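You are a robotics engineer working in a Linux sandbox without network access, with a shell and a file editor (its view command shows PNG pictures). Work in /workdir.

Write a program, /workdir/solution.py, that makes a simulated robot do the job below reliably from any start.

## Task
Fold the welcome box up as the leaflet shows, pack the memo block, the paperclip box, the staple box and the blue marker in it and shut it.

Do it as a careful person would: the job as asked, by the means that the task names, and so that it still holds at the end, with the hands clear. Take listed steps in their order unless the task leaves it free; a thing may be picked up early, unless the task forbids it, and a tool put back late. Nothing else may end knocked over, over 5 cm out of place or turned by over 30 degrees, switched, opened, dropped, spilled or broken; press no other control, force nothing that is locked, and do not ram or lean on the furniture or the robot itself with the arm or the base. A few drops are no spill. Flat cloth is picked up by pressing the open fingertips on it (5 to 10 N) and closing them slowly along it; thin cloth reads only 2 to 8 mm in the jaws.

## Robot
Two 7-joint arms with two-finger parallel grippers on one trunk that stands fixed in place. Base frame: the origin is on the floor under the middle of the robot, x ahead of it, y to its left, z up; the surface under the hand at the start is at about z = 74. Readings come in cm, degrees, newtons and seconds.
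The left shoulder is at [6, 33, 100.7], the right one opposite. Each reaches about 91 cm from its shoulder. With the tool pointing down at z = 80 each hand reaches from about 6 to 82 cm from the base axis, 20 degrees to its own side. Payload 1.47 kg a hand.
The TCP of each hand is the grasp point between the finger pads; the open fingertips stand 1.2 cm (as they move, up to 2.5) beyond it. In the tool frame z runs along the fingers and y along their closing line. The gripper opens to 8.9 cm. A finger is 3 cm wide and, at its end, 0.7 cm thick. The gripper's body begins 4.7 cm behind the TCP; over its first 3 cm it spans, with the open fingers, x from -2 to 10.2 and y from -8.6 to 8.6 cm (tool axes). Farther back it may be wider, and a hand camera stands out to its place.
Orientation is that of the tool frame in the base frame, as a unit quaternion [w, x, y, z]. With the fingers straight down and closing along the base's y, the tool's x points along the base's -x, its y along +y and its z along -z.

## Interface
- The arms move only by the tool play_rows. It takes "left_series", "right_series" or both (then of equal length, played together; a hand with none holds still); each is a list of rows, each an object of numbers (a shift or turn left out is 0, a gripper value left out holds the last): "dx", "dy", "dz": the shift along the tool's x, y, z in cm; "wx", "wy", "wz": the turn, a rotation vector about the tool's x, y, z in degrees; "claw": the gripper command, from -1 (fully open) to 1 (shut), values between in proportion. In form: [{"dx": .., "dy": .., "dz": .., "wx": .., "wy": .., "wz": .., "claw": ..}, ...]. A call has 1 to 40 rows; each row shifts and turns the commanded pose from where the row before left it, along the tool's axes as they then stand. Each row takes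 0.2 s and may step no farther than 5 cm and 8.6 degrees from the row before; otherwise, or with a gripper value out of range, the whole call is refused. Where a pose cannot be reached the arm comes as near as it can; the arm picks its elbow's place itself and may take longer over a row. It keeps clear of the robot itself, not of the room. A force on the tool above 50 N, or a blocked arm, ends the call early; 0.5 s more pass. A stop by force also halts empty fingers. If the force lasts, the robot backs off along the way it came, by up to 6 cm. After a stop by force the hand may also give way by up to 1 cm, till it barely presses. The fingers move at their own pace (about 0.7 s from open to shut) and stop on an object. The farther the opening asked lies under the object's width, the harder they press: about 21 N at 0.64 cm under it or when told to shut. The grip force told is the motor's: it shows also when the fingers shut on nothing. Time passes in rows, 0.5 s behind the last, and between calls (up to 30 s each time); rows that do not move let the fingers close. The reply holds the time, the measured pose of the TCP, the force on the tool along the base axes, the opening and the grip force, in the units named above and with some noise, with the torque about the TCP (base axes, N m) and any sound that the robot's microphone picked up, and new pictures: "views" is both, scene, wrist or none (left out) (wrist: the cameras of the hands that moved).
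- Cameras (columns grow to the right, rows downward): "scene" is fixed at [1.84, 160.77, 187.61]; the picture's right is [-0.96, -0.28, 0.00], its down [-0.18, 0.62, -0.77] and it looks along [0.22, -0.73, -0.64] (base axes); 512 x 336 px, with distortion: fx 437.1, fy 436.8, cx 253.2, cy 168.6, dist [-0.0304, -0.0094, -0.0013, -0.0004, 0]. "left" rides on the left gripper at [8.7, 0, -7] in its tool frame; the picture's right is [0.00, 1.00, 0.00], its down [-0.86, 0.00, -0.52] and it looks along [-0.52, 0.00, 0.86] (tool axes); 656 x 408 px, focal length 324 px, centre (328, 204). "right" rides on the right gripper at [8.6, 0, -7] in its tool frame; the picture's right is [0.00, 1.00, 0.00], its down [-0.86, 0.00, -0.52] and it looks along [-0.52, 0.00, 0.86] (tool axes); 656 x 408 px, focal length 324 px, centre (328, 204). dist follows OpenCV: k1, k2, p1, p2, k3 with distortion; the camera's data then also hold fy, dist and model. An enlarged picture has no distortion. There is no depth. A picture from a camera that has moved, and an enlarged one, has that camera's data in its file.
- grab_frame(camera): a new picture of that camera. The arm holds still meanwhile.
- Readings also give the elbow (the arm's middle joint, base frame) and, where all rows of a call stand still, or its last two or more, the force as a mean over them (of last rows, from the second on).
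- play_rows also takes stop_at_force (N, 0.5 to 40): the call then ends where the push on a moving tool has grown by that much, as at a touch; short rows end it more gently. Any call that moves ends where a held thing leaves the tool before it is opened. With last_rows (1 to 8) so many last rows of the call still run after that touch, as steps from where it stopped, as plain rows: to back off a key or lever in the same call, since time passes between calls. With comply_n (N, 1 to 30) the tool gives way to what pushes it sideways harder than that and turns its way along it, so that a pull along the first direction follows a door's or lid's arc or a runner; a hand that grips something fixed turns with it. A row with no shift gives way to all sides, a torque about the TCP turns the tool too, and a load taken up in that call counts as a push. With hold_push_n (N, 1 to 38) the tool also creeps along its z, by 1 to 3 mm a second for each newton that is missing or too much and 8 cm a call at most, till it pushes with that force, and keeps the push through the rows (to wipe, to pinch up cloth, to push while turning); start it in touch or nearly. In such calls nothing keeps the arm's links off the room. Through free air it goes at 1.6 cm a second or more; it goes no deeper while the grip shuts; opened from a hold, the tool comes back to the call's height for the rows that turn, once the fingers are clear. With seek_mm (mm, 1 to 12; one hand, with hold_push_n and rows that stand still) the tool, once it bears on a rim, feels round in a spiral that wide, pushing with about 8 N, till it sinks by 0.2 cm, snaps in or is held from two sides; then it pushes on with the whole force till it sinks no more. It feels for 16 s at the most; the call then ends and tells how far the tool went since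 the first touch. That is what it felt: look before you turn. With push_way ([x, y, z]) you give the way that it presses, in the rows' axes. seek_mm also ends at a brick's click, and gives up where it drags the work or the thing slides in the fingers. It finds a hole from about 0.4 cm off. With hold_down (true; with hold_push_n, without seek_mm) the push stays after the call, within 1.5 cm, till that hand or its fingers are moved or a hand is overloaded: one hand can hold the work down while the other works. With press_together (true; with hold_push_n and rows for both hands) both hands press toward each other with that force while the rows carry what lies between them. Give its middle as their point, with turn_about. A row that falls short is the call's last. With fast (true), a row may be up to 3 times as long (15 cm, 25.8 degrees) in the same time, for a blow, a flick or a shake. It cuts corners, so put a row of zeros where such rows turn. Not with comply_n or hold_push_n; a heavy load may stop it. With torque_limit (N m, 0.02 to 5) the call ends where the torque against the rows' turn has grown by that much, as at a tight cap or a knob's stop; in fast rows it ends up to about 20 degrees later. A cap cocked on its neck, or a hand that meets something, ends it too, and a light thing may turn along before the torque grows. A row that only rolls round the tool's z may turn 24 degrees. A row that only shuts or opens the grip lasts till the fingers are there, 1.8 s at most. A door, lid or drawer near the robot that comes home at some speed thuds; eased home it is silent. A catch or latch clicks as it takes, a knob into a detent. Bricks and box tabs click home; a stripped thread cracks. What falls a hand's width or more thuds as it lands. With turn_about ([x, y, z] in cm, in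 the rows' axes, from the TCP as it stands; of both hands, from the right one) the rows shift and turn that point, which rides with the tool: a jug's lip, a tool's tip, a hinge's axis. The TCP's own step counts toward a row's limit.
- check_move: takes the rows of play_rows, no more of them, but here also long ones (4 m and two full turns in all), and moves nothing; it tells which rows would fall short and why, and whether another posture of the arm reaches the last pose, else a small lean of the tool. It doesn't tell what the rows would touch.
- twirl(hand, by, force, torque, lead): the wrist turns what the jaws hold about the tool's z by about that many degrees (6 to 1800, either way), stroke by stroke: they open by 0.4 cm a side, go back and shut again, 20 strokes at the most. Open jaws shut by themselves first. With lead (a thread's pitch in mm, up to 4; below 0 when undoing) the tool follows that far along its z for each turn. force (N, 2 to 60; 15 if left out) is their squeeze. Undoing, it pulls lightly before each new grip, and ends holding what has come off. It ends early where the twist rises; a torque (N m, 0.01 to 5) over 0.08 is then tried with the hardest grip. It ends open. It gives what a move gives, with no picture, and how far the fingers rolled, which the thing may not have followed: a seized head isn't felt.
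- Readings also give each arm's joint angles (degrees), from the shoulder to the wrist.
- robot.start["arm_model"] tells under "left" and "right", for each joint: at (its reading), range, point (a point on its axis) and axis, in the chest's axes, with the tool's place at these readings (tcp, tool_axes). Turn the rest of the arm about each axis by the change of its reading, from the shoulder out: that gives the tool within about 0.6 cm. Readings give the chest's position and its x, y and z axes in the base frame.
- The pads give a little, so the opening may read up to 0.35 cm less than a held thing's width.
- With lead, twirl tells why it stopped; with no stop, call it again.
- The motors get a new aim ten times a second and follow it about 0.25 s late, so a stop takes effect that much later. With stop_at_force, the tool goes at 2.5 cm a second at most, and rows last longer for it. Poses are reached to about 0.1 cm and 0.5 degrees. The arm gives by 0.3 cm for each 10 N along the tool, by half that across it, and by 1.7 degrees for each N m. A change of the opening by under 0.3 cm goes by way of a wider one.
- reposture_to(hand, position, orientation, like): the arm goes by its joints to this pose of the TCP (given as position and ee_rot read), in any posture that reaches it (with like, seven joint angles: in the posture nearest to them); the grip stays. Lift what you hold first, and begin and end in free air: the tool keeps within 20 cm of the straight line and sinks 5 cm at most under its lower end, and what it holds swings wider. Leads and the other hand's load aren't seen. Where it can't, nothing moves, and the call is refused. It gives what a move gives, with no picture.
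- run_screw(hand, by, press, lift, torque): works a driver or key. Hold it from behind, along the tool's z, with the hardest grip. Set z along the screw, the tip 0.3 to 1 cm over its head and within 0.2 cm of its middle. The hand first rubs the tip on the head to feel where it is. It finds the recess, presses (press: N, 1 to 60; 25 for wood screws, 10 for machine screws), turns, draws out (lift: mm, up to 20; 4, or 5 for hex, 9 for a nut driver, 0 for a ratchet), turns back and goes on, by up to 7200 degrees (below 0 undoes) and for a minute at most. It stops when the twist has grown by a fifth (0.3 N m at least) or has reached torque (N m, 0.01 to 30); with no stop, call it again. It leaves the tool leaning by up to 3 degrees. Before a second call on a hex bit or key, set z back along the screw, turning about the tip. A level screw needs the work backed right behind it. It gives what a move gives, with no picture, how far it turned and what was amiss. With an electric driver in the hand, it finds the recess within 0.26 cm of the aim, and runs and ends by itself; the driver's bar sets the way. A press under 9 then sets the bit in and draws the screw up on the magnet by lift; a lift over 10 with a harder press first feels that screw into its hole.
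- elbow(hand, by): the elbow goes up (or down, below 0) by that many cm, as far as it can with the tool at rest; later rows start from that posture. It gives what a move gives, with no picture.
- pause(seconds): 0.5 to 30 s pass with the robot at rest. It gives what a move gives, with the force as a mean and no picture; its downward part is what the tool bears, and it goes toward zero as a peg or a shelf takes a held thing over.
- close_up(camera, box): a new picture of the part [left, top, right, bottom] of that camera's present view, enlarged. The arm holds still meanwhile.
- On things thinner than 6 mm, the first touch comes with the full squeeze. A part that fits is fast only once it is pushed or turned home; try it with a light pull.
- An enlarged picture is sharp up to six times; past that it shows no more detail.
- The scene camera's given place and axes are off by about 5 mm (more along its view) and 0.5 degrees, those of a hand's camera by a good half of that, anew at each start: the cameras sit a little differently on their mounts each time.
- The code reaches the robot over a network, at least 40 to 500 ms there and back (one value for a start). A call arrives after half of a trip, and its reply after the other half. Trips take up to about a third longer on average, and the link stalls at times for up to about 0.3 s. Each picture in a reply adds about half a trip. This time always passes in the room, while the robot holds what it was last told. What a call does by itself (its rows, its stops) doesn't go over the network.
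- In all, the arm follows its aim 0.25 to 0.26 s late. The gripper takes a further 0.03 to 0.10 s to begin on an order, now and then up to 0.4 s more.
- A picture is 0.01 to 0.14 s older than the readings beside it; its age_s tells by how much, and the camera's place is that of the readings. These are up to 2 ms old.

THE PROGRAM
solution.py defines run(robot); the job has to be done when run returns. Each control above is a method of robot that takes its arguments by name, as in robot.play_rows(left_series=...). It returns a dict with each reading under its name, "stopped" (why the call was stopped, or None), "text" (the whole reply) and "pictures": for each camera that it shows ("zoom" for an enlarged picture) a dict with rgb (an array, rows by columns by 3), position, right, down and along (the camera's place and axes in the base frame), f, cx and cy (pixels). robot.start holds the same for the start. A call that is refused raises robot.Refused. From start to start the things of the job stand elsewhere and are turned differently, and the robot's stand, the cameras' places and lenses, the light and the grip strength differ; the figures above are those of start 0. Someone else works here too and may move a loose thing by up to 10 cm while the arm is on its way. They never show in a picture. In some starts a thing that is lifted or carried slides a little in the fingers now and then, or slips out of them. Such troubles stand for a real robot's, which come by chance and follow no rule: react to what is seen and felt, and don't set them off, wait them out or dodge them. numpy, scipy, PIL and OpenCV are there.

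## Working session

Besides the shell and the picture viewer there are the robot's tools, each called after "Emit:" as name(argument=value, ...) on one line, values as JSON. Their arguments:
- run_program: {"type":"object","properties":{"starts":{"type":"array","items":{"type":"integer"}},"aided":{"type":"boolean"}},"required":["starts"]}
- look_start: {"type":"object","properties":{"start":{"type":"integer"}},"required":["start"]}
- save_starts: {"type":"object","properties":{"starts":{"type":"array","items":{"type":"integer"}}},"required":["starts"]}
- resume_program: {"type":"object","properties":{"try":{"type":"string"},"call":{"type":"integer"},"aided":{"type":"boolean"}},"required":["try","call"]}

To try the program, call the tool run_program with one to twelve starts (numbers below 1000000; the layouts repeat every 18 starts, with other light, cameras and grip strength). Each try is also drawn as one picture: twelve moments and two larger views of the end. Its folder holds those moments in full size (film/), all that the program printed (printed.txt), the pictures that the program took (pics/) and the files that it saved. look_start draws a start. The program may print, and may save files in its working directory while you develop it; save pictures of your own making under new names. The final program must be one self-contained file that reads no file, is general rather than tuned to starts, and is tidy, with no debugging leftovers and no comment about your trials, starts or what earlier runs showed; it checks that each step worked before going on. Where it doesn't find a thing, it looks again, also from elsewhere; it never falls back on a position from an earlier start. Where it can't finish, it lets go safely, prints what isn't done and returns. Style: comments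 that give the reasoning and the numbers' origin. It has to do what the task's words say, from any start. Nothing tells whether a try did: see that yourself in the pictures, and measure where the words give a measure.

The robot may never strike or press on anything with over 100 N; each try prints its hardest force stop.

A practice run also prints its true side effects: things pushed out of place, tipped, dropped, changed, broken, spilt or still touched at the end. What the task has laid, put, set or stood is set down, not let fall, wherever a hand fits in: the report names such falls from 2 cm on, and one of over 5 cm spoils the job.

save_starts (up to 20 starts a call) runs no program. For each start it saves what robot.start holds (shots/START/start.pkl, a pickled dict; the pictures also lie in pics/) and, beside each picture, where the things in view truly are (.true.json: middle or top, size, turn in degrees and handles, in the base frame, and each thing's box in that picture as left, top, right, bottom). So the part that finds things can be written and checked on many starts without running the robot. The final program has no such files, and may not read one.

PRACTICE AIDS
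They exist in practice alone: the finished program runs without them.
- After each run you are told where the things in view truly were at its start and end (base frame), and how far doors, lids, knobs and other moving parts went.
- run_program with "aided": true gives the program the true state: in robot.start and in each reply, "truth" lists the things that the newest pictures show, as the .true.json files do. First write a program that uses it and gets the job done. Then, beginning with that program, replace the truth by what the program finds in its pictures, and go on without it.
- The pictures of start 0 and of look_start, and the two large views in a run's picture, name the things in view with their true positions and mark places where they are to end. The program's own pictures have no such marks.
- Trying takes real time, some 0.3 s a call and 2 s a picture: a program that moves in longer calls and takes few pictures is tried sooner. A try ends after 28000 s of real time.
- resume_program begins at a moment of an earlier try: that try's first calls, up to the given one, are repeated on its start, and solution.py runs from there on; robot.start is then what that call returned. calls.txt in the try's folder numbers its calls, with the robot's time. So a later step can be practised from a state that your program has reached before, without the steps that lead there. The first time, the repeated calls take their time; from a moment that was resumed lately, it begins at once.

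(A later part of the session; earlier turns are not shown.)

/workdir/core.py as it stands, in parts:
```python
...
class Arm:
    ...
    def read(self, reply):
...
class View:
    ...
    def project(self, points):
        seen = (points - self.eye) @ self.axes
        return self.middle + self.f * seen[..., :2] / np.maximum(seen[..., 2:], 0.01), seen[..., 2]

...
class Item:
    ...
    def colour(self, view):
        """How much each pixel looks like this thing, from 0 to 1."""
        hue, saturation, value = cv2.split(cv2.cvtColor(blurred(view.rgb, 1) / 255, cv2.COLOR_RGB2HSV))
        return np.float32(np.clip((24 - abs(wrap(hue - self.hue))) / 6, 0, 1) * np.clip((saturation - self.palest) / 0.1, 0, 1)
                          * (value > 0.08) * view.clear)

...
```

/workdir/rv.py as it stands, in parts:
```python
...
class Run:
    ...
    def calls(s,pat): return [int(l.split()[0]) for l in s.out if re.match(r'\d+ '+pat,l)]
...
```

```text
truly, at the end (base frame, cm): welcome box wall top middle [57.6, 3.4, 79.2], turned to 92.0 degrees (shut 90.0, open 0.0); welcome box front wall middle [57.6, 3.0, 76.7], turned to 89.4 degrees (shut 90.0, open 0.0); welcome box lid flap middle [57.4, 4.2, 77.1], turned to 87.2 degrees (shut 90.0, open 0.0); welcome box inner wall middle [57.5, 3.7, 76.7], turned to 87.2 degrees (shut 90.0, open 0.0); welcome box back wall middle [53.5, 21.0, 76.7], turned to 87.6 degrees (shut 90.0, open 0.0); welcome box lid middle [55.4, 12.7, 79.2], turned to 92.4 degrees (shut 90.0, open 0.0); stationery tray middle [61.0, -22.8, 74.7], turned -133.0 degrees; welcome box left lid wing middle [46.7, 10.3, 77.3], turned to 96.5 degrees (shut 90.0, open 0.0); welcome box left side middle [46.2, 9.8, 76.7], turned to 89.8 degrees (shut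 90.0, open 0.0); welcome box right side middle [65.0, 14.2, 76.7], turned to 89.9 degrees (shut 90.0, open 0.0); welcome box leaflet middle [82.9, 21.5, 87.3], turned -83.0 degrees
truly, parts that move: welcome box left front ear turns from 90 (shut) to 0 (open) degrees: -0 at the start, -27.9 to 159.5 on the way, 89.6 at the end; welcome box front wall turns from 90 (shut) to 0 (open) degrees: -0 at the start, -0 to 90.6 on the way, 89.4 at the end; welcome box left side turns from 90 (shut) to 0 (open) degrees: 0 at the start, 0 to 146.7 on the way, 89.8 at the end; welcome box wall top turns from 90 (shut) to 0 (open) degrees: -0 at the start, -0 to 97.4 on the way, 92 at the end; welcome box inner wall turns from 90 (shut) to 0 (open) degrees: -0 at the start, -0 to 109.9 on the way, 87.2 at the end; welcome box left back ear turns from 90 (shut) to 0 (open) degrees: 0 at the start, -27.9 to 159.9 on the way, 89.5 at the end; welcome box right front ear turns from 90 (shut) to 0 (open) degrees: -0 at the start, -56.5 to 160.4 on the way, 89.6 at the end; welcome box back wall turns from 90 (shut) to 0 (open) degrees: -0 at the start, -0 to 90.7 on the way, 87.6 at the end
The box is folded, packed and shut.

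start 300022: the program ran to its end; ended at 1070 s after 569 calls; force stops 0; side effects: none; picture: runs/065_start300022/film.png
truly, at the start (base frame, cm): welcome box middle [51.0, 27.9, 74.1], turned 1.0 degrees; memo block middle [44.6, -19.8, 75.3], turned -98.0 degrees; welcome box inside top [51.0, 28.0, 74.3], turned 1.0 degrees; paperclip box middle [49.4, -11.2, 75.4], turned 178.0 degrees; staple box middle [41.7, -10.9, 75.3], turned 171.0 degrees; blue marker middle [44.1, -28.5, 75.3], turned 86.0 degrees; welcome box left front ear middle [39.0, 16.0, 74.1], turned to -0.0 degrees (shut 90.0, open 0.0); welcome box front wall middle [51.2, 16.1, 74.1], turned to -0.0 degrees (shut 90.0, open 0.0); welcome box left side middle [38.8, 27.7, 74.1], turned to 0.0 degrees (shut 90.0, open 0.0); welcome box wall top middle [51.2, 13.3, 74.1], turned to -0.0 degrees (shut 90.0, open 0.0); welcome box inner wall middle [51.2, 10.4, 74.1], turned to -0.0 degrees (shut 90.0, open 0.0); stationery tray middle [44.7, -19.3, 74.7], turned 174.0 degrees; blue marker cap middle [39.3, -28.2, 75.3], turned 87.0 degrees; welcome box right front ear middle [63.4, 16.3, 74.1], turned to -0.0 degrees (shut 90.0, open 0.0); welcome box left back ear middle [38.6, 39.4, 74.1], turned to 0.0 degrees (shut 90.0, open 0.0); welcome box back wall middle [50.8, 39.6, 74.1], turned to -0.0 degrees (shut 90.0, open 0.0)
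truly, at the end (base frame, cm): welcome box wall top middle [51.3, 10.0, 79.3], turned to 90.2 degrees (shut 90.0, open 0.0); welcome box front wall middle [51.4, 9.7, 76.7], turned to 89.4 degrees (shut 90.0, open 0.0); welcome box inner wall middle [51.2, 10.4, 76.7], turned to 89.0 degrees (shut 90.0, open 0.0); welcome box lid flap middle [51.1, 10.8, 76.9], turned to 86.6 degrees (shut 90.0, open 0.0); welcome box back wall middle [46.5, 27.5, 76.7], turned to 87.6 degrees (shut 90.0, open 0.0); welcome box lid middle [48.8, 19.3, 79.1], turned to 93.1 degrees (shut 90.0, open 0.0); stationery tray middle [44.8, -18.9, 74.7], turned 174.0 degrees; welcome box left lid wing middle [40.3, 16.6, 77.2], turned to 98.8 degrees (shut 90.0, open 0.0); welcome box left side middle [39.6, 16.1, 76.7], turned to 89.8 degrees (shut 90.0, open 0.0); welcome box right side middle [58.3, 21.1, 76.7], turned to 89.9 degrees (shut 90.0, open 0.0); welcome box leaflet middle [75.7, 22.3, 87.3], turned -90.0 degrees
truly, parts that move: welcome box left front ear turns from 90 (shut) to 0 (open) degrees: -0 at the start, -28.5 to 160.9 on the way, 89.6 at the end; welcome box front wall turns from 90 (shut) to 0 (open) degrees: -0 at the start, -0 to 90.8 on the way, 89.4 at the end; welcome box left side turns from 90 (shut) to 0 (open) degrees: 0 at the start, 0 to 146.9 on the way, 89.8 at the end; welcome box wall top turns from 90 (shut) to 0 (open) degrees: -0 at the start, -0 to 97.3 on the way, 90.2 at the end; welcome box inner wall turns from 90 (shut) to 0 (open) degrees: -0 at the start, -0 to 100.1 on the way, 89 at the end; welcome box right front ear turns from 90 (shut) to 0 (open) degrees: -0 at the start, -50.9 to 159.9 on the way, 89.6 at the end; welcome box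 left back ear turns from 90 (shut) to 0 (open) degrees: 0 at the start, -28.4 to 160.9 on the way, 89.5 at the end; welcome box back wall turns from 90 (shut) to 0 (open) degrees: -0 at the start, -0.2 to 90.8 on the way, 87.6 at the end
Trouble: the fingers missed the staple box.
The box is folded, packed and shut.

start 300023: the program ran to its end; ended at 1048 s after 578 calls; force stops 0; side effects: none; picture: runs/065_start300023/film.png
truly, at the start (base frame, cm): welcome box middle [48.1, 29.4, 74.1], turned -7.0 degrees; memo block middle [47.8, -12.1, 75.3], turned -172.0 degrees; welcome box inside top [48.1, 29.6, 74.3], turned -7.0 degrees; paperclip box middle [57.4, -14.2, 75.4], turned 104.0 degrees; staple box middle [55.5, -6.8, 75.3], turned 97.0 degrees; blue marker middle [39.3, -14.0, 75.3], turned 13.0 degrees; blue marker cap middle [38.3, -9.3, 75.3], turned 13.0 degrees; stationery tray middle [48.3, -12.0, 74.7], turned 100.0 degrees; welcome box left front ear middle [34.5, 19.3, 74.1], turned to -0.0 degrees (shut 90.0, open 0.0); welcome box left side middle [36.0, 31.0, 74.1], turned to 0.0 degrees (shut 90.0, open 0.0); blue plug middle [58.3, -32.8, 74.6], turned 0.0 degrees; welcome box front wall middle [46.6, 17.8, 74.1], turned to -0.0 degrees (shut 90.0, open 0.0); welcome box wall top middle [46.3, 14.9, 74.1], turned to -0.0 degrees (shut 90.0, open 0.0); welcome box inner wall middle [45.9, 12.1, 74.1], turned to -0.0 degrees (shut 90.0, open 0.0); red plug middle [50.5, -41.8, 74.6], turned 0.0 degrees; welcome box left back ear middle [37.5, 42.6, 74.1], turned to 0.0 degrees (shut 90.0, open 0.0)
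truly, at the end (base frame, cm): welcome box middle [41.0, 20.6, 74.1], turned -5.0 degrees; welcome box wall top middle [40.2, 11.8, 79.2], turned to 91.4 degrees (shut 90.0, open 0.0); welcome box lid flap middle [40.2, 12.7, 77.2], turned to 87.5 degrees (shut 90.0, open 0.0); welcome box front wall middle [40.1, 11.5, 76.7], turned to 89.4 degrees (shut 90.0, open 0.0); welcome box inner wall middle [40.2, 12.2, 76.7], turned to 87.8 degrees (shut 90.0, open 0.0); welcome box lid middle [41.1, 21.4, 79.3], turned to 92.2 degrees (shut 90.0, open 0.0); welcome box back wall middle [41.9, 29.9, 76.7], turned to 87.6 degrees (shut 90.0, open 0.0); stationery tray middle [48.5, -11.9, 74.7], turned 100.0 degrees; welcome box left side middle [31.4, 21.6, 76.7], turned to 89.7 degrees (shut 90.0, open 0.0); welcome box right side middle [50.6, 19.7, 76.7], turned to 89.7 degrees (shut 90.0, open 0.0); welcome box leaflet middle [73.9, 33.3, 87.3], turned -99.0 degrees
truly, parts that move: welcome box left front ear turns from 90 (shut) to 0 (open) degrees: -0 at the start, -35.1 to 161.1 on the way, 89.6 at the end; welcome box left side turns from 90 (shut) to 0 (open) degrees: 0 at the start, 0 to 148.4 on the way, 89.7 at the end; welcome box front wall turns from 90 (shut) to 0 (open) degrees: -0 at the start, -0 to 90.6 on the way, 89.4 at the end; welcome box wall top turns from 90 (shut) to 0 (open) degrees: -0 at the start, -0 to 97.6 on the way, 91.4 at the end; welcome box inner wall turns from 90 (shut) to 0 (open) degrees: -0 at the start, -0 to 109.4 on the way, 87.8 at the end; welcome box left back ear turns from 90 (shut) to 0 (open) degrees: 0 at the start, -35 to 159.8 on the way, 89.5 at the end; welcome box back wall turns from 90 (shut) to 0 (open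) degrees: -0 at the start, -0.2 to 90.9 on the way, 87.6 at the end; welcome box right front ear turns from 90 (shut) to 0 (open) degrees: -0 at the start, -43.7 to 160.7 on the way, 89.6 at the end
Trouble: the paperclip box slipped from the fingers.
Trouble: a finger has landed on the paperclip box or on a neighbour.
The box is folded, packed and shut.

start 300024: the program ran to its end; ended at 1015 s after 524 calls; force stops 0; side effects: none; picture: runs/065_start300024/film.png
truly, at the start (base frame, cm): welcome box middle [38.1, 29.9, 74.1], turned 23.0 degrees; memo block middle [45.4, -11.5, 75.3], turned -31.0 degrees; welcome box inside top [38.1, 30.0, 74.3], turned 23.0 degrees; paperclip box middle [39.4, -3.8, 75.4], turned -115.0 degrees; staple box middle [36.1, -10.7, 75.3], turned -122.0 degrees; blue marker middle [53.2, -15.4, 75.3], turned 153.0 degrees; green plug middle [61.1, -34.6, 74.6], turned 0.0 degrees; black plug middle [57.2, -36.8, 74.6], turned 0.0 degrees; blue marker cap middle [51.0, -19.6, 75.3], turned 153.0 degrees; welcome box front wall middle [42.7, 19.1, 74.1], turned to -0.0 degrees (shut 90.0, open 0.0); welcome box wall top middle [43.8, 16.4, 74.1], turned to -0.0 degrees (shut 90.0, open 0.0); welcome box left side middle [26.9, 25.1, 74.1], turned to 0.0 degrees (shut 90.0, open 0.0); welcome box left front ear middle [31.5, 14.3, 74.1], turned to -0.0 degrees (shut 90.0, open 0.0); welcome box inner wall middle [45.0, 13.8, 74.1], turned to -0.0 degrees (shut 90.0, open 0.0); welcome box right side middle [49.4, 34.6, 74.1], turned to 0.0 degrees (shut 90.0, open 0.0); wiring chart middle [87.7, -61.0, 88.7], turned -90.0 degrees
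truly, at the end (base frame, cm): welcome box wall top middle [39.1, 18.4, 79.2], turned to 90.6 degrees (shut 90.0, open 0.0); welcome box lid flap middle [38.7, 19.1, 77.3], turned to 87.7 degrees (shut 90.0, open 0.0); welcome box front wall middle [39.2, 18.1, 76.7], turned to 89.4 degrees (shut 90.0, open 0.0); welcome box inner wall middle [38.9, 18.7, 76.7], turned to 88.6 degrees (shut 90.0, open 0.0); welcome box lid middle [34.8, 26.9, 79.3], turned to 91.9 degrees (shut 90.0, open 0.0); stationery tray middle [44.9, -11.2, 74.7], turned -119.0 degrees; welcome box left side middle [26.5, 22.0, 76.7], turned to 89.8 degrees (shut 90.0, open 0.0); welcome box right side middle [43.7, 30.6, 76.7], turned to 90.2 degrees (shut 90.0, open 0.0); welcome box back wall middle [30.9, 34.6, 76.7], turned to 87.5 degrees (shut 90.0, open 0.0)
truly, parts that move: welcome box front wall turns from 90 (shut) to 0 (open) degrees: -0 at the start, -0 to 90.7 on the way, 89.4 at the end; welcome box wall top turns from 90 (shut) to 0 (open) degrees: -0 at the start, -0 to 97.2 on the way, 90.6 at the end; welcome box left side turns from 90 (shut) to 0 (open) degrees: 0 at the start, 0 to 148.7 on the way, 89.8 at the end; welcome box left front ear turns from 90 (shut) to 0 (open) degrees: -0 at the start, -36.4 to 160.7 on the way, 89.6 at the end; welcome box inner wall turns from 90 (shut) to 0 (open) degrees: -0 at the start, -0 to 109.8 on the way, 88.6 at the end; welcome box right side turns from 90 (shut) to 0 (open) degrees: 0 at the start, 0 to 152.1 on the way, 90.2 at the end; welcome box right front ear turns from 90 (shut) to 0 (open) degrees: -0 at the start, -49.4 to 160.6 on the way, 89.6 at the end; welcome box back wall turns from 90 (shut) to 0 (open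) degrees: -0 at the start, -0.1 to 90.8 on the way, 87.5 at the end
The box is folded, packed and shut.

start 300025: the program ran to its end; ended at 1152 s after 516 calls; force stops 0; side effects: none; picture: runs/065_start300025/film.png
truly, at the start (base frame, cm): welcome box middle [45.7, 18.2, 74.1], turned 3.0 degrees; memo block middle [55.0, -18.9, 75.3], turned -18.0 degrees; welcome box inside top [45.7, 18.4, 74.3], turned 3.0 degrees; paperclip box middle [47.4, -12.8, 75.4], turned -102.0 degrees; staple box middle [45.8, -20.2, 75.3], turned -109.0 degrees; blue marker middle [63.5, -20.9, 75.3], turned 166.0 degrees; welcome box front wall middle [46.3, 6.5, 74.1], turned to -0.0 degrees (shut 90.0, open 0.0); welcome box left side middle [33.5, 17.6, 74.1], turned to 0.0 degrees (shut 90.0, open 0.0); welcome box wall top middle [46.4, 3.6, 74.1], turned to -0.0 degrees (shut 90.0, open 0.0); welcome box left front ear middle [34.1, 5.9, 74.1], turned to -0.0 degrees (shut 90.0, open 0.0); welcome box inner wall middle [46.6, 0.8, 74.1], turned to -0.0 degrees (shut 90.0, open 0.0); welcome box right side middle [57.9, 18.8, 74.1], turned to 0.0 degrees (shut 90.0, open 0.0); welcome box back wall middle [45.1, 29.9, 74.1], turned to -0.0 degrees (shut 90.0, open 0.0); welcome box right front ear middle [58.5, 7.1, 74.1], turned to -0.0 degrees (shut 90.0, open 0.0); welcome box left back ear middle [32.9, 29.3, 74.1], turned to 0.0 degrees (shut 90.0, open 0.0); stationery tray middle [54.5, -18.8, 74.7], turned -106.0 degrees
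truly, at the end (base frame, cm): welcome box wall top middle [44.1, 12.2, 79.2], turned to 91.5 degrees (shut 90.0, open 0.0); welcome box front wall middle [44.1, 11.8, 76.7], turned to 89.4 degrees (shut 90.0, open 0.0); welcome box lid flap middle [43.9, 13.0, 77.0], turned to 87.0 degrees (shut 90.0, open 0.0); welcome box inner wall middle [44.0, 12.5, 76.7], turned to 87.7 degrees (shut 90.0, open 0.0); welcome box lid middle [42.1, 21.5, 79.2], turned to 92.7 degrees (shut 90.0, open 0.0); welcome box back wall middle [40.3, 29.9, 76.7], turned to 87.6 degrees (shut 90.0, open 0.0); welcome box left lid wing middle [33.5, 19.3, 77.2], turned to 99.1 degrees (shut 90.0, open 0.0); welcome box left side middle [32.8, 18.8, 76.7], turned to 89.4 degrees (shut 90.0, open 0.0); welcome box right side middle [51.7, 22.8, 76.7], turned to 90.1 degrees (shut 90.0, open 0.0); stationery tray middle [54.6, -18.8, 74.7], turned -106.0 degrees; welcome box leaflet middle [72.0, 28.9, 87.3], turned -93.0 degrees
truly, parts that move: welcome box front wall turns from 90 (shut) to 0 (open) degrees: -0 at the start, -0 to 90.8 on the way, 89.4 at the end; welcome box left side turns from 90 (shut) to 0 (open) degrees: 0 at the start, 0 to 146.6 on the way, 89.4 at the end; welcome box wall top turns from 90 (shut) to 0 (open) degrees: -0 at the start, -0 to 96.6 on the way, 91.5 at the end; welcome box left front ear turns from 90 (shut) to 0 (open) degrees: -0 at the start, -27.9 to 160.7 on the way, 89.6 at the end; welcome box inner wall turns from 90 (shut) to 0 (open) degrees: -0 at the start, -0 to 99.9 on the way, 87.7 at the end; welcome box right side turns from 90 (shut) to 0 (open) degrees: 0 at the start, 0 to 155.1 on the way, 90.1 at the end; welcome box back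 wall turns from 90 (shut) to 0 (open) degrees: -0 at the start, -0 to 90.8 on the way, 87.6 at the end; welcome box right front ear turns from 90 (shut) to 0 (open) degrees: -0 at the start, -59.9 to 159.7 on the way, 89.6 at the end
The box is folded, packed and shut.

start 300026: the program ran to its end; ended at 1245 s after 610 calls; force stops 0; side effects: none; picture: runs/065_start300026/film.png
truly, at the start (base frame, cm): welcome box middle [40.1, 21.3, 74.1], turned -7.0 degrees; memo block middle [44.8, -14.9, 75.3], turned -27.0 degrees; welcome box inside top [40.2, 21.5, 74.3], turned -7.0 degrees; paperclip box middle [38.2, -7.7, 75.4], turned -111.0 degrees; staple box middle [35.5, -14.8, 75.3], turned -118.0 degrees; blue marker middle [53.0, -18.2, 75.3], turned 158.0 degrees; stationery tray middle [44.4, -14.7, 74.7], turned -115.0 degrees; blue marker cap middle [51.1, -22.6, 75.3], turned 158.0 degrees; welcome box inner wall middle [38.1, 4.0, 74.1], turned to -0.0 degrees (shut 90.0, open 0.0); welcome box front wall middle [38.8, 9.7, 74.1], turned to -0.0 degrees (shut 90.0, open 0.0); welcome box right side middle [52.3, 19.9, 74.1], turned to 0.0 degrees (shut 90.0, open 0.0); welcome box wall top middle [38.4, 6.8, 74.1], turned to -0.0 degrees (shut 90.0, open 0.0); welcome box right front ear middle [50.9, 8.2, 74.1], turned to -0.0 degrees (shut 90.0, open 0.0); welcome box back wall middle [41.5, 33.0, 74.1], turned to -0.0 degrees (shut 90.0, open 0.0); welcome box left side middle [28.0, 22.8, 74.1], turned to 0.0 degrees (shut 90.0, open 0.0); welcome box right back ear middle [53.6, 31.5, 74.1], turned to 0.0 degrees (shut 90.0, open 0.0)
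truly, at the end (base frame, cm): welcome box middle [38.9, 23.3, 74.1], turned 10.0 degrees; memo block middle [39.3, 22.1, 75.2], turned 11.0 degrees; welcome box inside top [38.9, 23.4, 74.3], turned 10.0 degrees; paperclip box middle [34.2, 20.3, 75.3], turned -169.0 degrees; staple box middle [44.4, 22.6, 75.2], turned -169.0 degrees; blue marker middle [53.0, -18.2, 75.3], turned 158.0 degrees; welcome box lid flap middle [34.0, 50.1, 88.4], turned to 75.5 degrees (shut 90.0, open 0.0); welcome box right lid wing middle [44.0, 44.4, 83.5], turned to 101.9 degrees (shut 90.0, open 0.0); welcome box wall top middle [40.5, 14.6, 79.2], turned to 91.8 degrees (shut 90.0, open 0.0); welcome box lid middle [35.2, 43.6, 81.7], turned to -1.3 degrees (shut 90.0, open 0.0); welcome box front wall middle [40.6, 14.2, 76.7], turned to 89.5 degrees (shut 90.0, open 0.0); welcome box inner wall middle [40.5, 14.9, 76.7], turned to 87.4 degrees (shut 90.0, open 0.0); welcome box left lid wing middle [26.6, 41.3, 83.5], turned to 100.6 degrees (shut 90.0, open 0.0); welcome box right front ear middle [47.1, 15.8, 76.7], turned to 89.6 degrees (shut 90.0, open 0.0); welcome box left side middle [29.4, 21.5, 76.7], turned to 90.2 degrees (shut 90.0, open 0.0); welcome box right side middle [48.4, 25.0, 76.7], turned to 89.9 degrees (shut 90.0, open 0.0)
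truly, parts that move: welcome box inner wall turns from 90 (shut) to 0 (open) degrees: -0 at the start, -0 to 100.1 on the way, 87.4 at the end; welcome box front wall turns from 90 (shut) to 0 (open) degrees: -0 at the start, -0 to 90.7 on the way, 89.5 at the end; welcome box right side turns from 90 (shut) to 0 (open) degrees: 0 at the start, 0 to 153.4 on the way, 89.9 at the end; welcome box wall top turns from 90 (shut) to 0 (open) degrees: -0 at the start, -0 to 97.3 on the way, 91.8 at the end; welcome box right front ear turns from 90 (shut) to 0 (open) degrees: -0 at the start, -54.1 to 160.3 on the way, 89.6 at the end; welcome box back wall turns from 90 (shut) to 0 (open) degrees: -0 at the start, -0.1 to 90.5 on the way, 34 at the end; welcome box left side turns from 90 (shut) to 0 (open) degrees: 0 at the start, 0 to 149.1 on the way, 90.2 at the end; welcome box right back ear turns from 90 (shut) to 0 (open) degrees: 0 at the start, -54.1 to 160.3 on the way, 91.3 at the end
Trouble: the right arm was stopped.
Trouble: the blue marker isn't where it was.
Trouble: the blue marker isn't where it was.
Trouble: the blue marker isn't where it was.
Trouble: the blue marker isn't where it was.
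Trouble: the blue marker isn't where it was.
Trouble: the blue marker isn't where it was.
Trouble: the blue marker isn't where it was.
Not done: pack the four things; check them; shut the box.
```

```bash
cd /workdir; ls runs/065_start300026 runs/065_start300026/pics | tail -50 | tr '\n' ' '; echo; sed -n '455,520p' runs/065_start300026/calls.txt | cut -c1-200
```

```text
610_right.json 610_right.png 611_right.json 611_right.png 612_right.json 612_right.png 614_right.json 614_right.png 616_right.json 616_right.png 617_right.json 617_right.png 622_right.json 622_right.png 629_left.json 629_left.png 630_right.json 630_right.png 631_right.json 631_right.png 632_right.json 632_right.png 633_right.json 633_right.png 635_right.json 635_right.png 637_right.json 637_right.png 638_right.json 638_right.png 644_right.json 644_right.png 651_left.json 651_left.png 652_right.json 652_right.png 653_right.json 653_right.png 654_right.json 654_right.png 655_right.json 655_right.png 657_right.json 657_right.png 659_right.json 659_right.png 660_right.json 660_right.png 665_right.json 665_right.png 
455 913.2 s grab_frame
456 915.7 s grab_frame
457 917.2 s grab_frame
458 918.5 s grab_frame
459 919.9 s grab_frame
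460 926.0 s reposture_to
461 926.4 s grab_frame
462 931.9 s reposture_to
463 932.2 s grab_frame
464 939.9 s reposture_to
465 940.2 s grab_frame
466 945.9 s reposture_to
467 946.3 s grab_frame
468 952.0 s reposture_to
469 952.4 s grab_frame
470 958.6 s play_rows
471 964.1 s reposture_to
472 964.5 s check_move
473 966.5 s play_rows
474 966.8 s grab_frame
475 969.3 s play_rows
476 970.9 s play_rows
477 972.2 s play_rows
478 975.6 s play_rows
479 977.6 s reposture_to
480 978.6 s reposture_to
481 978.9 s grab_frame
482 979.4 s grab_frame
483 983.0 s grab_frame
484 984.6 s grab_frame
485 986.2 s grab_frame
486 987.7 s grab_frame
487 993.0 s reposture_to
488 993.3 s grab_frame
489 998.3 s reposture_to
490 998.6 s grab_frame
491 1005.6 s reposture_to
492 1005.9 s grab_frame
493 1010.9 s reposture_to
494 1011.2 s grab_frame
495 1016.9 s reposture_to
496 1017.2 s grab_frame
497 1022.9 s play_rows
498 1027.7 s reposture_to
499 1027.9 s check_move
500 1029.9 s play_rows
501 1030.2 s grab_frame
502 1032.4 s play_rows
503 1034.1 s play_rows
504 1035.3 s play_rows
505 1038.7 s play_rows
506 1040.5 s reposture_to
507 1041.5 s reposture_to
508 1041.8 s grab_frame
509 1042.3 s grab_frame
510 1045.4 s grab_frame
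511 1047.1 s grab_frame
512 1048.8 s grab_frame
513 1053.0 s reposture_to
514 1053.3 s grab_frame
515 1057.8 s reposture_to
516 1058.1 s grab_frame
517 1059.7 s grab_frame
518 1064.8 s play_rows
519 1069.8 s reposture_to
520 1070.0 s check_move
```

```bash
cd /workdir; cat src/motion.py
```

```text
"""Fold the welcome box in the leaflet's order, pack the four things and shut it.

A model of the blank with all its creases is fitted to the edges in the hand cameras' pictures. It
gives every pose, and it tells after each fold whether that has held. One hand presses the box down
while the other folds; beforehand the box is slid to where both arms reach their work with ease.
"""
import copy
import re
from contextlib import suppress
from itertools import pairwise, product

import cv2
import numpy as np
from scipy.spatial.transform import Rotation

# ---------------------------------------------------------------- geometry helpers

DOWN = np.diag([-1.0, 1.0, -1.0])   # fingers down, camera on the side of -x
UP = np.array([0.0, 0.0, 1.0])


class Failed(Exception):
    """This go at a step didn't work."""


class OutOfReach(Failed):
    """An arm can't get at its work where the box lies now."""


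def require(condition, otherwise):
    if not condition:
        raise Failed(otherwise)


def vec(*a):
    return np.array(a, float)


def unit(a):
    return np.asarray(a, float) / np.linalg.norm(a)


def rot(axis, degrees):
    return Rotation.from_rotvec(unit(axis) * np.radians(degrees)).as_matrix()


def rot_x(degrees):
    return rot((1, 0, 0), degrees)


def rot_y(degrees):
    return rot((0, 1, 0), degrees)


def rot_z(degrees):
    return rot((0, 0, 1), degrees)


def turn_between(R0, R1):
    """Rotation vector (degrees, in R0's axes) that takes R0 to R1."""
    return np.degrees(Rotation.from_matrix(R0.T @ R1).as_rotvec())


def turned(R, rotvec):
    return R @ Rotation.from_rotvec(np.radians(rotvec)).as_matrix()


def from_quat(q):
    return Rotation.from_quat([q[1], q[2], q[3], q[0]]).as_matrix()


def to_quat(R):
    x, y, z, w = Rotation.from_matrix(R).as_quat()
    return [float(w), float(x), float(y), float(z)]


def heading(R):
    """How far a hand is turned from DOWN about the vertical, once it is set upright the shortest way."""
    return np.degrees(np.arctan2(-R[1, 0] - R[0, 1], R[1, 1] - R[0, 0]))


def sin(degrees):
    return np.sin(np.radians(degrees))


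def cos(degrees):
    return np.cos(np.radians(degrees))


def wrap(degrees):
    return (degrees + 180.0) % 360.0 - 180.0


# ---------------------------------------------------------------- the arms

OPEN = 8.9
WRIST = 24.7    # from the TCP back to the wrist's middle, by the arm model


def tip_reach(width):
    """How far the fingertips stand beyond the TCP at this opening.

    Each finger rides on a 5.5 cm crank; touching the table gives 1.24 cm open and 2.46 cm shut.
    """
    return np.sqrt(5.5 ** 2 - (width / 2 - 0.9) ** 2) - 2.965


def claw_for(width):
    return float(np.clip(1.0 - 2.0 * width / OPEN, -1.0, 1.0))


def pose_for(point, R, opening, x=0.0, finger=0):
    """The pose that brings a fingertip to a point.

    x picks the place across the finger (its corners are at +-1.5), finger the pad (-1 or 1; 0 is
    midway between them).
    """
    return point - R @ vec(x, finger * opening / 2, tip_reach(opening)), R, opening


def backed(pose, distance, opening=None):
    """The pose drawn back along the fingers."""
    p, R, width = pose
    return p - distance * R[:, 2], R, width if opening is None else opening


def raised(pose, height):
    return (pose[0] + height * UP, *pose[1:])


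def hull(pose):
    """Outermost points of the hand: fingertips, knuckles, body, camera and wrist."""
    p, R, opening = pose
    tip, half = tip_reach(opening), opening / 2
    points = [(sx * x, sy * y, z) for sx in (-1, 1) for sy in (-1, 1)
              for x, y, z in ((1.5, half + 0.7, tip), (2.0, half + 4.2, -4.7), (3.7, 4.0, -8.0), (4.0, 4.0, -WRIST))]
    return p + np.array(points + [(10.2, -2.0, -6.0), (10.2, 2.0, -6.0)]) @ R.T


def crowding(arm, points):
    """By how much points come too near an arm's skeleton.

    check_move objects from 12 cm on, and at the thick foot (the first three points) from 15 cm.
    """
    room = np.where(np.arange(arm.shape[1]) < 3, 17.5, 15)
    return np.maximum(0, room - np.linalg.norm(arm[:, :, None] - points[:, None], axis=3).min(2)).max(1)


class Linkage:
    """An arm's joints as the robot describes them, worked out for many postures (rows of q) at once."""

    def __init__(self, model, chest, chest_axes):
        self.zero, self.range = np.array(model["at"]), np.array(model["range"])
        self.points = chest + np.array([*model["point"], model["tcp"]]) @ chest_axes
        self.axes, self.tool = np.array(model["axis"]) @ chest_axes, (model["tool_axes"] @ chest_axes).T

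    def forward(self, q):
        """The joints' points with the TCP last, the joints' axes, and the tool's axes."""
        R, points, axes = np.eye(3)[None], [np.tile(self.points[0], (len(q), 1))], []
        for i, axis in enumerate(self.axes):
            R = R @ Rotation.from_rotvec(np.outer(q[:, i] - self.zero[i], axis), degrees=True).as_matrix()
            points.append(points[-1] + R @ (self.points[i + 1] - self.points[i]))
            axes.append(R @ axis)
        return np.stack(points, 1), np.stack(axes, 1), R @ self.tool

    def follow(self, q, p, R, rounds):
        """Move toward poses with the least joint motion, as the arm does. Gives the postures and the cm that they miss by."""
        for _ in range(rounds + 1):
            points, axes, tool = self.forward(q)
            # A radian of turn counts as 20 cm.
            miss = np.c_[p - points[:, 7], 20 * Rotation.from_matrix(R @ tool.swapaxes(1, 2)).as_rotvec()]
            J = np.concatenate([np.cross(axes, points[:, 7:] - points[:, :7]), 20 * axes], 2)
            step = np.degrees(J @ np.linalg.solve(J.swapaxes(1, 2) @ J + np.eye(6), miss[..., None]))[..., 0]
            q = q + step * 25 / np.maximum(25, abs(step).max(1, keepdims=True))
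        return q, np.linalg.norm(miss, axis=1)

    def skeleton(self, q):
        """Points along the middle of the foot and upper arm (5), the forearm (4), and the hand with its camera (5)."""
        points, axes, tool = self.forward(q)
        shoulder, upper, elbow, wrist, tcp = (points[:, i] for i in (0, 2, 3, 4, 7))
        fore = axes[:, 4] * np.sum((elbow - wrist) * axes[:, 4], 1, keepdims=True)
        hand = [tcp + tool @ vec(*a) for a in ((0, 0, -WRIST), (0, 0, -15), (0, -5, -5), (0, 5, -5), (8.7, 0, -7))]
        return np.stack([shoulder - 22 * UP, shoulder - 11 * UP, shoulder, (shoulder + upper) / 2, upper]
                        + [wrist + s * fore for s in (1, 0.67, 0.33, 0)] + hand, 1)


class Arm:
    """One arm's readings, and the pose that it was last told (rows are relative to that)."""

    def __init__(self, name, start):
        self.name, self.side = name, 1 if name == "left" else -1
        self.linkage = Linkage(start["arm_model"][name], np.array(start["chest position"]), np.array(start["chest axes"]))
        self.shoulder, self.mount = self.linkage.points[0], np.zeros(6)
        self.read(start)
        self.opening = min(self.width, OPEN)

    def read(self, reply):
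        n = self.name
        self.pos, self.ori = np.array(reply[n + "_position"]), from_quat(reply[n + "_ee_rot"])
        self.force = np.array(reply.get(n + "_mean force", reply[n + "_force"]))
        self.width, self.joints = reply[n + "_width"], reply[n + "_joint angles"]
        # Rows count from the commanded pose, which force control and stops shift unseen. It is
        # the measured pose less the arm's give: 0.03 cm/N along the tool, half of that across it.
        self.p, self.R = self.pos - self.ori @ (vec(0.015, 0.015, 0.03) * (self.ori.T @ self.force)), self.ori

    @property
    def pose(self):
        return self.p, self.R, self.opening

    def bearing(self, point):
        return np.degrees(np.arctan2(*(point - self.shoulder).T[1::-1]))

    def elbow_up(self, bearing, roll):
        """Joint angles with the elbow over the line to the hand; at roll 0 the camera is on the side away from the shoulder."""
        return np.stack(np.broadcast_arrays(-self.side * bearing, 0, 0, 115, 0, 65, self.side * roll), -1)

    def rehearse(self, poses, turns, shifts):
        """Play poses through on the model, turned about the vertical and shifted in many ways at once.

        Gives for each way how strained it is (0 is at ease), and the arm's skeleton at each pose.
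        """
        spin = Rotation.from_rotvec(np.outer(turns, UP), degrees=True).as_matrix()
        first, upright = shifts + spin @ poses[0][0], heading(poses[0][1])
        bearing = self.bearing(first)
        q = self.elbow_up(bearing, wrap(upright + turns + 180 - bearing))
        q = self.linkage.follow(q, first + 10 * UP, spin @ rot_z(upright) @ DOWN, 6)[0]
        strain, skeletons, (low, high) = np.zeros(len(q)), [], self.linkage.range.T
        for i, (p, R, _) in enumerate(poses):
            q, miss = self.linkage.follow(q, shifts + spin @ p, spin @ R, 2 if i else 7)
            skeletons.append(self.linkage.skeleton(q))
            # Near a joint's end the arm swings its elbow out; the elbow itself is straight at 23 degrees.
            at_end, straight = np.maximum(0, 10 - np.minimum(q - low, high - q).min(1)), np.maximum(0, 55 - q[:, 3])
            strain = np.maximum(strain, 3 * np.maximum(0, miss - 0.3) + 0.04 * at_end + 0.15 * straight
                                + crowding(skeletons[-1][:, :5], skeletons[-1][:, 8:]))
        return strain, skeletons

    def handy(self, point, near=40, far=52):
        """The nearest place at this height where the upright hand is neither cramped nor stretched."""
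        out = (point - self.shoulder) * vec(1, 1, 0)
        return point + (np.clip(np.linalg.norm(out), near, far) - np.linalg.norm(out)) * unit(out)

    def upright_at(self, point):
        """The upright pose at a point that leaves the last joint about as it is."""
        return point, rot_z(heading(self.R) + self.bearing(point) - self.bearing(self.p)) @ DOWN, self.opening

    def fingers(self):
        """The corners of the fingers and their knuckles, a little too large, as convex bodies."""
        half, tip = self.width / 2, tip_reach(self.width)
        shapes = [(1.75, [(half - 0.3, tip), (half + 1, tip), (half - 0.3, tip - 4.5), (half + 2, tip - 4.5)]),
                  (2.0, [(half, tip - 4.5), (half + 2.4, tip - 4.5), (0.5, -8), (half / 2 + 5, -7)])]
        return [self.pos + np.array([(sx * x, sy * y, z) for sx in (-1, 1) for y, z in profile]) @ self.ori.T
                for x, profile in shapes for sy in (-1, 1)]

    def limbs(self):
        """The same for the gripper's body, its camera and the forearm."""
        blocks = [((-4, 4), (-4.5, 4.5), (-6, -WRIST - 4)), ((4, 11), (-2.5, 2.5), (-5, -11))]
        forearm = self.linkage.skeleton(np.array([self.joints]))[0, [5, 8], None] + list(product((-4, 4), repeat=3))
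        return [self.pos + np.array(list(product(*block))) @ self.ori.T for block in blocks] + [np.vstack(forearm)]


class Hands:
    """Moves both arms along paths: lists of (TCP, tool axes, opening) in the base frame."""

    def __init__(self, robot):
        self.robot = robot
        self.left, self.right = Arm("left", robot.start), Arm("right", robot.start)
        self.arms, self.heard = (self.left, self.right), ""

    def other(self, arm):
        return self.left if arm is self.right else self.right

    def take(self, reply):
        self.heard += reply["text"]
        self.left.read(reply)
        self.right.read(reply)
        return reply

    @staticmethod
    def steps(start, path, step, turn):
        """Cut a path into poses one row apart."""
        poses, (p0, R0, w0) = [], start
        for p1, R1, w1 in path:
            rotvec = turn_between(R0, R1)
            n = int(max(1, np.ceil(max(np.linalg.norm(p1 - p0) / step, np.linalg.norm(rotvec) / turn) - 1e-6)))
            for s in np.arange(1, n + 1) / n:
                poses.append((p0 + (p1 - p0) * s, turned(R0, rotvec * s), w0 + (w1 - w0) * s))
            p0, R0, w0 = p1, R1, w1
        return poses

    @staticmethod
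    def rows(arm, poses):
        rows, (p0, R0, w0) = [], arm.pose
        for p, R, w in poses:
            shift = np.r_[R0.T @ (p - p0), turn_between(R0, R)]
            rows.append(dict(zip(("dx", "dy", "dz", "wx", "wy", "wz"), map(float, shift))))
            if abs(w - w0) > 1e-6:
                rows[-1]["claw"] = claw_for(w)
            p0, R0, w0 = p, R, w
        return rows

    def move(self, arm, *path, step=4.0, turn=8.0, push=None, carrying=False, **options):
        """Follow a path, pressing with the force vector `push` if given; tells whether it got to the end."""
        poses = self.steps(arm.pose, path, step, turn)
        while poses:
            if push is not None:
                options.update(hold_push_n=float(np.linalg.norm(push)), push_way=[float(a) for a in arm.R.T @ unit(push)])
            reply = self.take(self.robot.play_rows(**{arm.name + "_series": self.rows(arm, poses[:40])}, **options))
            why = reply["stopped"] or ""
            row = re.search(r"row (\d+)", why)
            done = min(int(row.group(1)) if row else 40, len(poses))
            arm.opening = poses[done - 1][2]
            # Card that touches both fingers counts as held, so letting off it ends a call too.
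            if "held thing left" in why and not carrying:
                poses = self.steps(arm.pose, poses[done:] or poses[-1:], step, turn)
            elif why and ("stop_at_force" in options or "held thing left" in why):
                return False
            elif why or push is None and "short by" in reply["text"] and np.linalg.norm(arm.p - poses[done - 1][0]) > 1:
                raise Failed(f"the {arm.name} arm was stopped")
            else:
                poses = poses[done:]
        return True

    def shift(self, arm, by, **options):
        return self.move(arm, (arm.p + by, arm.R, arm.opening), **options)

    def grip(self, arm, opening):
        return self.move(arm, *[(arm.p, arm.R, opening)] * 2)

    def press(self, arm, force, rows, **options):
        self.move(arm, *[arm.pose] * rows, push=force, **options)

    def rest(self, seconds=0.5):
        self.take(self.robot.pause(seconds=seconds))

    def reachable(self, arm, path):
        return "fall short" not in self.robot.check_move(**{arm.name + "_series": self.rows(arm, path)})["text"]

    def travel(self, arm, via, hover, then=()):
        """Go to `hover` by the free point `via`, where the arm takes up a posture that also reaches `then`.

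        The last joint ends with the camera toward the shoulder, so near there both windings are tried.
        """
        work = arm.bearing((then or [hover])[0][0])
        roll = wrap(heading(hover[1]) + 180 - work)
        for winding in [roll] + [roll - 360 * np.sign(roll)] * bool(abs(roll) > 120):
            self.reposture(arm, via, winding + work - arm.bearing(via))
            if self.reachable(arm, [hover, *then]):
                return self.move(arm, hover)
        raise OutOfReach(f"the {arm.name} arm can't reach its work")

    def reposture(self, arm, point, roll):
        """Stand upright at a free point with the elbow up; at roll 0 the camera is on the side away from the shoulder."""
        bearing, roll = arm.bearing(point), np.clip(roll, -160, 160)
        like = arm.elbow_up(bearing, roll)
        try:
            self.take(self.robot.reposture_to(hand=arm.name, position=[float(a) for a in point], like=[float(a) for a in like],
                                              orientation=to_quat(rot_z(bearing + roll + 180) @ DOWN)))
        except self.robot.Refused:
            # Rows get there too, but leave the elbow where it is.
            self.move(arm, arm.upright_at(point))
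```

```bash
cd /workdir; sed -n '410,455p' runs/065_start300026/calls.txt | awk '{printf "%s:%s:%s ", $1,$2,substr($4,1,5)}'; echo; ls runs/065_start300026/pics/*.png | xargs -n1 basename | awk -F_ '$1>440 && $1<540' | tr '\n' ' '; ls runs/065_start300026 runs/065_start300026/film; cat t26.py
```

```text
410:828.4:grab_ 411:832.4:play_ 412:834.3:repos 413:834.6:grab_ 414:836.7:play_ 415:838.3:repos 416:838.7:check 417:841.2:play_ 418:841.5:grab_ 419:843.0:play_ 420:846.8:play_ 421:848.9:play_ 422:850.1:play_ 423:855.6:play_ 424:855.9:grab_ 425:857.8:play_ 426:862.5:play_ 427:863.9:play_ 428:865.3:play_ 429:865.6:grab_ 430:866.4:grab_ 431:870.3:play_ 432:872.3:repos 433:872.6:grab_ 434:875.0:play_ 435:876.6:repos 436:876.9:check 437:879.4:play_ 438:879.7:grab_ 439:881.2:play_ 440:885.3:play_ 441:887.2:play_ 442:888.4:play_ 443:893.8:play_ 444:894.0:grab_ 445:896.0:play_ 446:900.4:play_ 447:901.8:play_ 448:904.0:play_ 449:904.2:grab_ 450:905.0:grab_ 451:909.0:play_ 452:911.3:repos 453:912.4:repos 454:912.7:grab_ 455:913.2:grab_ 
441_right.png 443_right.png 444_right.png 449_right.png 456_left.png 461_right.png 462_right.png 465_right.png 470_right.png 476_left.png 482_right.png 483_right.png 486_right.png 491_right.png 497_left.png 502_right.png 503_right.png 508_left.png 509_right.png 510_right.png 511_right.png 512_right.png 513_right.png 515_right.png 517_right.png 519_right.png 521_right.png 523_right.png 529_right.png 536_left.png 537_right.png 538_right.png 539_right.png runs/065_start300026:
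calls.txt
film
film.png
pics
printed.txt
solution.py

runs/065_start300026/film:
00_0s.png
01_40s.png
02_88s.png
03_136s.png
04_190s.png
05_311s.png
06_427s.png
07_654s.png
08_772s.png
09_909s.png
10_1121s.png
11_1245s.png
# pictures before and after each retry in packing (survey = two reposture_to in a row followed by two grabs)
import sys,glob,cv2,numpy as np
tiles=[]
for st in sys.argv[2:]:
    d=glob.glob(f'runs/{sys.argv[1]}_start{st}')[0]
    names=[l.split()[3] for l in open(d+'/calls.txt') if l[:1].isdigit()]
    pics=[p for p in sorted(glob.glob(d+'/pics/*.png')) if not p.split('/')[-1].startswith('000')]; grabs=[i for i,n in enumerate(names) if n=='grab_frame']
    hov=[i for i in grabs if names[i-2:i]==['check_move','play_rows']]
    for i in range(380,len(names)-4):
        if names[i:i+4]==['reposture_to']*2+['grab_frame']*2:
            for k in (max(h for h in hov if h<i),min(h for h in hov if h>i)):
                im=cv2.resize(cv2.imread(pics[grabs.index(k)]),None,fx=.55,fy=.55,interpolation=cv2.INTER_AREA); cv2.putText(im,f'{st}:{k+1}',(4,16),0,.55,(0,0,255),2); tiles.append(im)
while len(tiles)%4: tiles.append(0*tiles[0])
cv2.imwrite('v/a.png',np.vstack([np.hstack(tiles[i:i+4]) for i in range(0,len(tiles),4)]))
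```

```bash
cd /workdir; cat > fp.py <<'E'
# pictures of a final-build try, by call number
import glob,cv2,json,numpy as np
def load(d):
    names=[l.split()[3] for l in open(d+'/calls.txt') if l[:1].isdigit()]
    pics=[p for p in sorted(glob.glob(d+'/pics/*.png')) if not p.split('/')[-1].startswith('000')]
    return dict(zip([i+1 for i,n in enumerate(names) if n=='grab_frame'],pics))
def pic(path):
    j=json.load(open(path[:-4]+'.json')); j['rgb']=cv2.imread(path)[...,::-1]; return j
if __name__=='__main__':
    import sys
    m=load(glob.glob('runs/'+sys.argv[1])[0]); t=[]
    for n in map(int,sys.argv[3].split(',')):
        im=cv2.imread(m[n]); cv2.putText(im,str(n),(4,20),0,.7,(0,0,255),2); t.append(im)
    c=int(sys.argv[2])
    while len(t)%c: t.append(0*t[0])
    cv2.imwrite('v/a.png',np.vstack([np.hstack(t[i:i+c]) for i in range(0,len(t),c)]))
E
python3 fp.py 065_start300026 2 450,455,461,467,469,474; cat runs/065_start300026/pics/503_right.json | tr -d ' \n' | cut -c1-600
```

```text
{"position":[52.92,24.07,93.44],"right":[0.182,-0.9833,-0.0016],"down":[-0.8402,-0.1563,0.5192],"along":[-0.5107,-0.0932,-0.8547],"f":323.7,"cx":328.0,"cy":204.0,"age_s":0.035}
```

View /workdir/v/a.png

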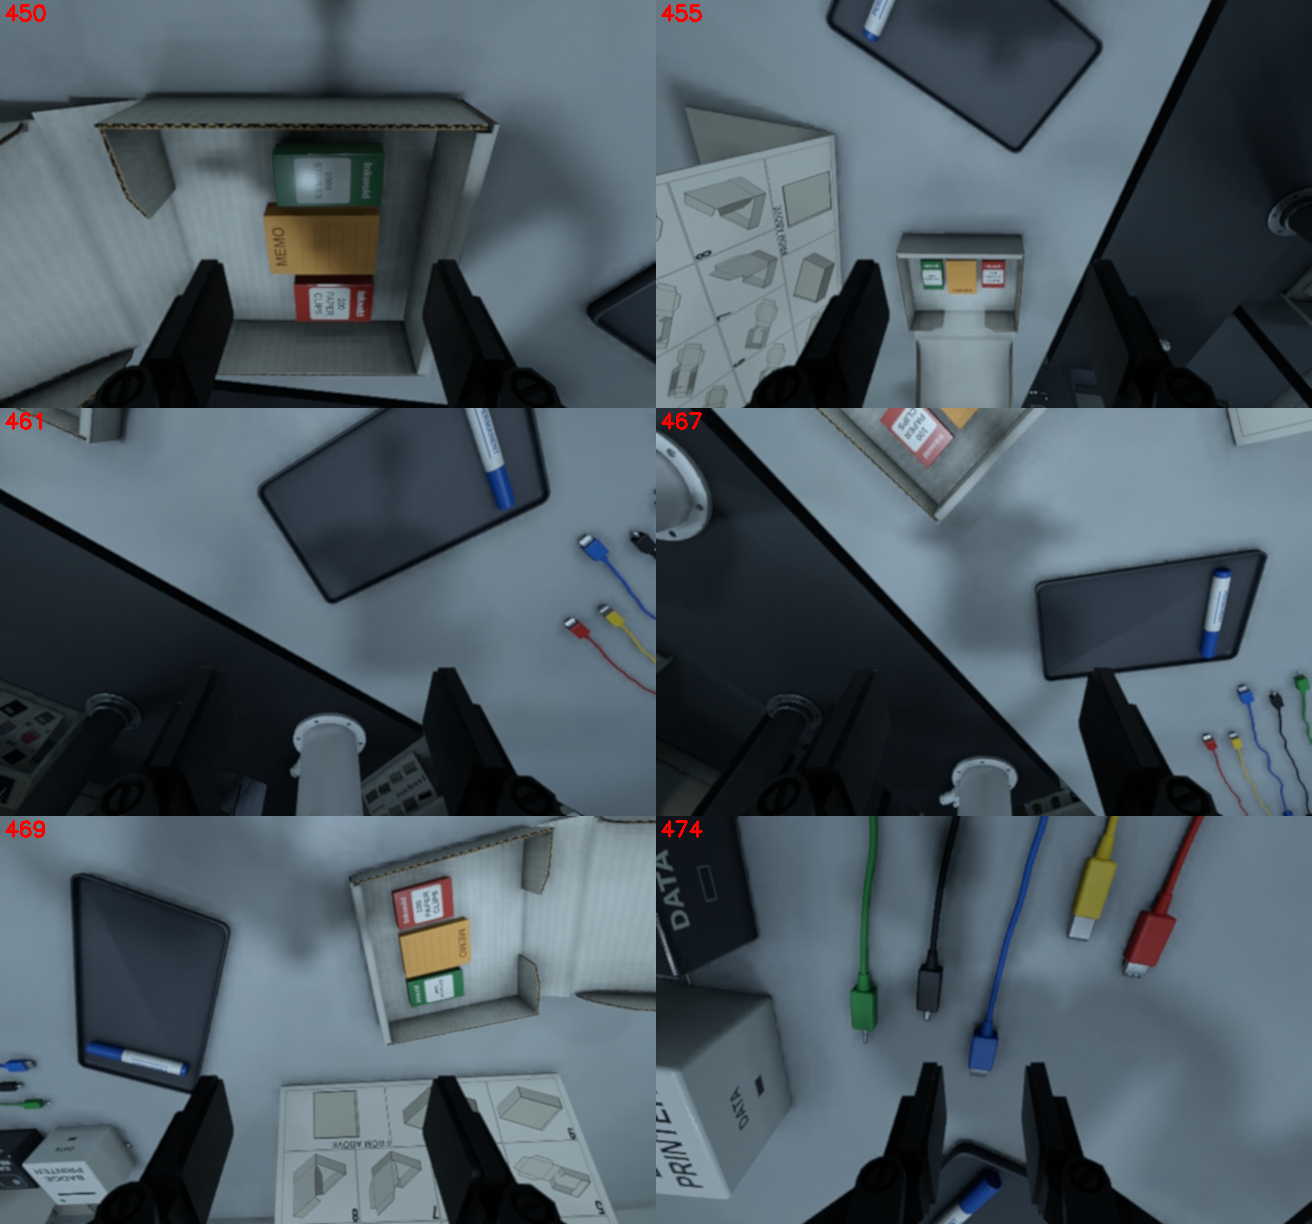

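```bash
cd /workdir; cat > t30.py <<'E'
import numpy as np,cv2,fp
G={}; exec(open('core.py').read(),G)
m=fp.load('runs/065_start300026'); it=G['packing_list']()[3]; t=[]
for n in (450,461,467,469):
    p=fp.pic(m[n]); v=G['View'](p,np.zeros(6))
    c=it.colour(v); t.append(np.hstack([p['rgb'][...,::-1],np.uint8(np.dstack([c]*3)*255)]))
    for name,pt in dict(tray=(44.4,-14.7,74.3),cap=(51.1,-22.6,76.2),barrel=(53.9,-16.2,76.2),table=(38,2,74),card=(38,30,74.3)).items():
        x,y=v.project(np.array(pt))[0].astype(int)
        if 3<x<650 and 3<y<400:
            rgb=v.rgb[y-2:y+3,x-2:x+3].mean((0,1)); print(n,name,rgb.round(),cv2.cvtColor(rgb[None,None]/255,cv2.COLOR_RGB2HSV).round(2).ravel())
cv2.imwrite('v/a.png',cv2.resize(np.vstack(t),None,fx=.6,fy=.6))
E
python3 t30.py; ls ds | head -3; ls ds | wc -l; head -30 ds.py; ls shots | wc -l
```

```text
450 table [ 98. 115. 127.] [204.47   0.23   0.5 ]
450 card [132. 149. 157.] [1.9969e+02 1.6000e-01 6.2000e-01]
461 tray [49. 60. 71.] [210.     0.31   0.28]
461 cap [ 40.  75. 141.] [219.47   0.71   0.55]
461 barrel [116. 140. 166.] [212.09   0.3    0.65]
461 table [115. 134. 147.] [204.67   0.22   0.58]
467 tray [49. 60. 72.] [212.2    0.33   0.28]
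467 cap [ 25.  68. 144.] [218.58   0.83   0.57]
467 barrel [145. 171. 196.] [209.81   0.26   0.77]
467 table [105. 124. 136.] [204.12   0.23   0.53]
469 tray [46. 58. 69.] [210.47   0.33   0.27]
469 cap [ 31.  68. 138.] [219.53   0.77   0.54]
469 barrel [132. 155. 179.] [210.41   0.26   0.7 ]
469 table [117. 137. 150.] [203.91   0.22   0.59]
469 card [159. 180. 188.] [1.9787e+02 1.6000e-01 7.4000e-01]
052_start0.pkl
052_start11.pkl
052_start12.pkl
11
# dataset from aided logs
import pickle,numpy as np,glob,os
exec(open('/workdir/src/motion.py').read()+open('/workdir/src/blank.py').read())
TN={'left side':'near side','right side':'far side','lid flap':'flap','left lid wing':'near wing','right lid wing':'far wing','left front ear':'near front ear','left back ear':'near back ear','right front ear':'far front ear','right back ear':'far back ear'}
def load(run):
    f='/workdir/ds/'+os.path.basename(run)+'.pkl'
    if os.path.exists(f): return pickle.load(open(f,'rb'))
    log=pickle.load(open(run+'/log.pkl','rb')); T={}; out=[]; state={}
    for e in log:
        r=e['r']; state.update({k:v for k,v in r.items() if k.startswith(('left_','right_'))})
        if not r.get('pictures'): continue
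        F={}
        for t in r.get('truth') or []:
            n=t['name'].replace('welcome box ',''); n=TN.get(n,n); F[n]=t
        T.update(F)
        for k,p in r['pictures'].items():
            if k!='scene': out.append(dict(n=e['n'],tag=e['tag'],cam=k,pic=p,fresh=F,truth=dict(T),state=dict(state)))
    os.makedirs('/workdir/ds',exist_ok=True); pickle.dump(out,open(f,'wb')); return out
def tbox(d):
    T=d['truth']; t=T['welcome box']; b=Box((*t['centre'][:2],74),t['yaw'])
    for n,t in T.items():
        if n in PANELS and 'now' in t: b.angle[n]=t['now']
    return b
18
```

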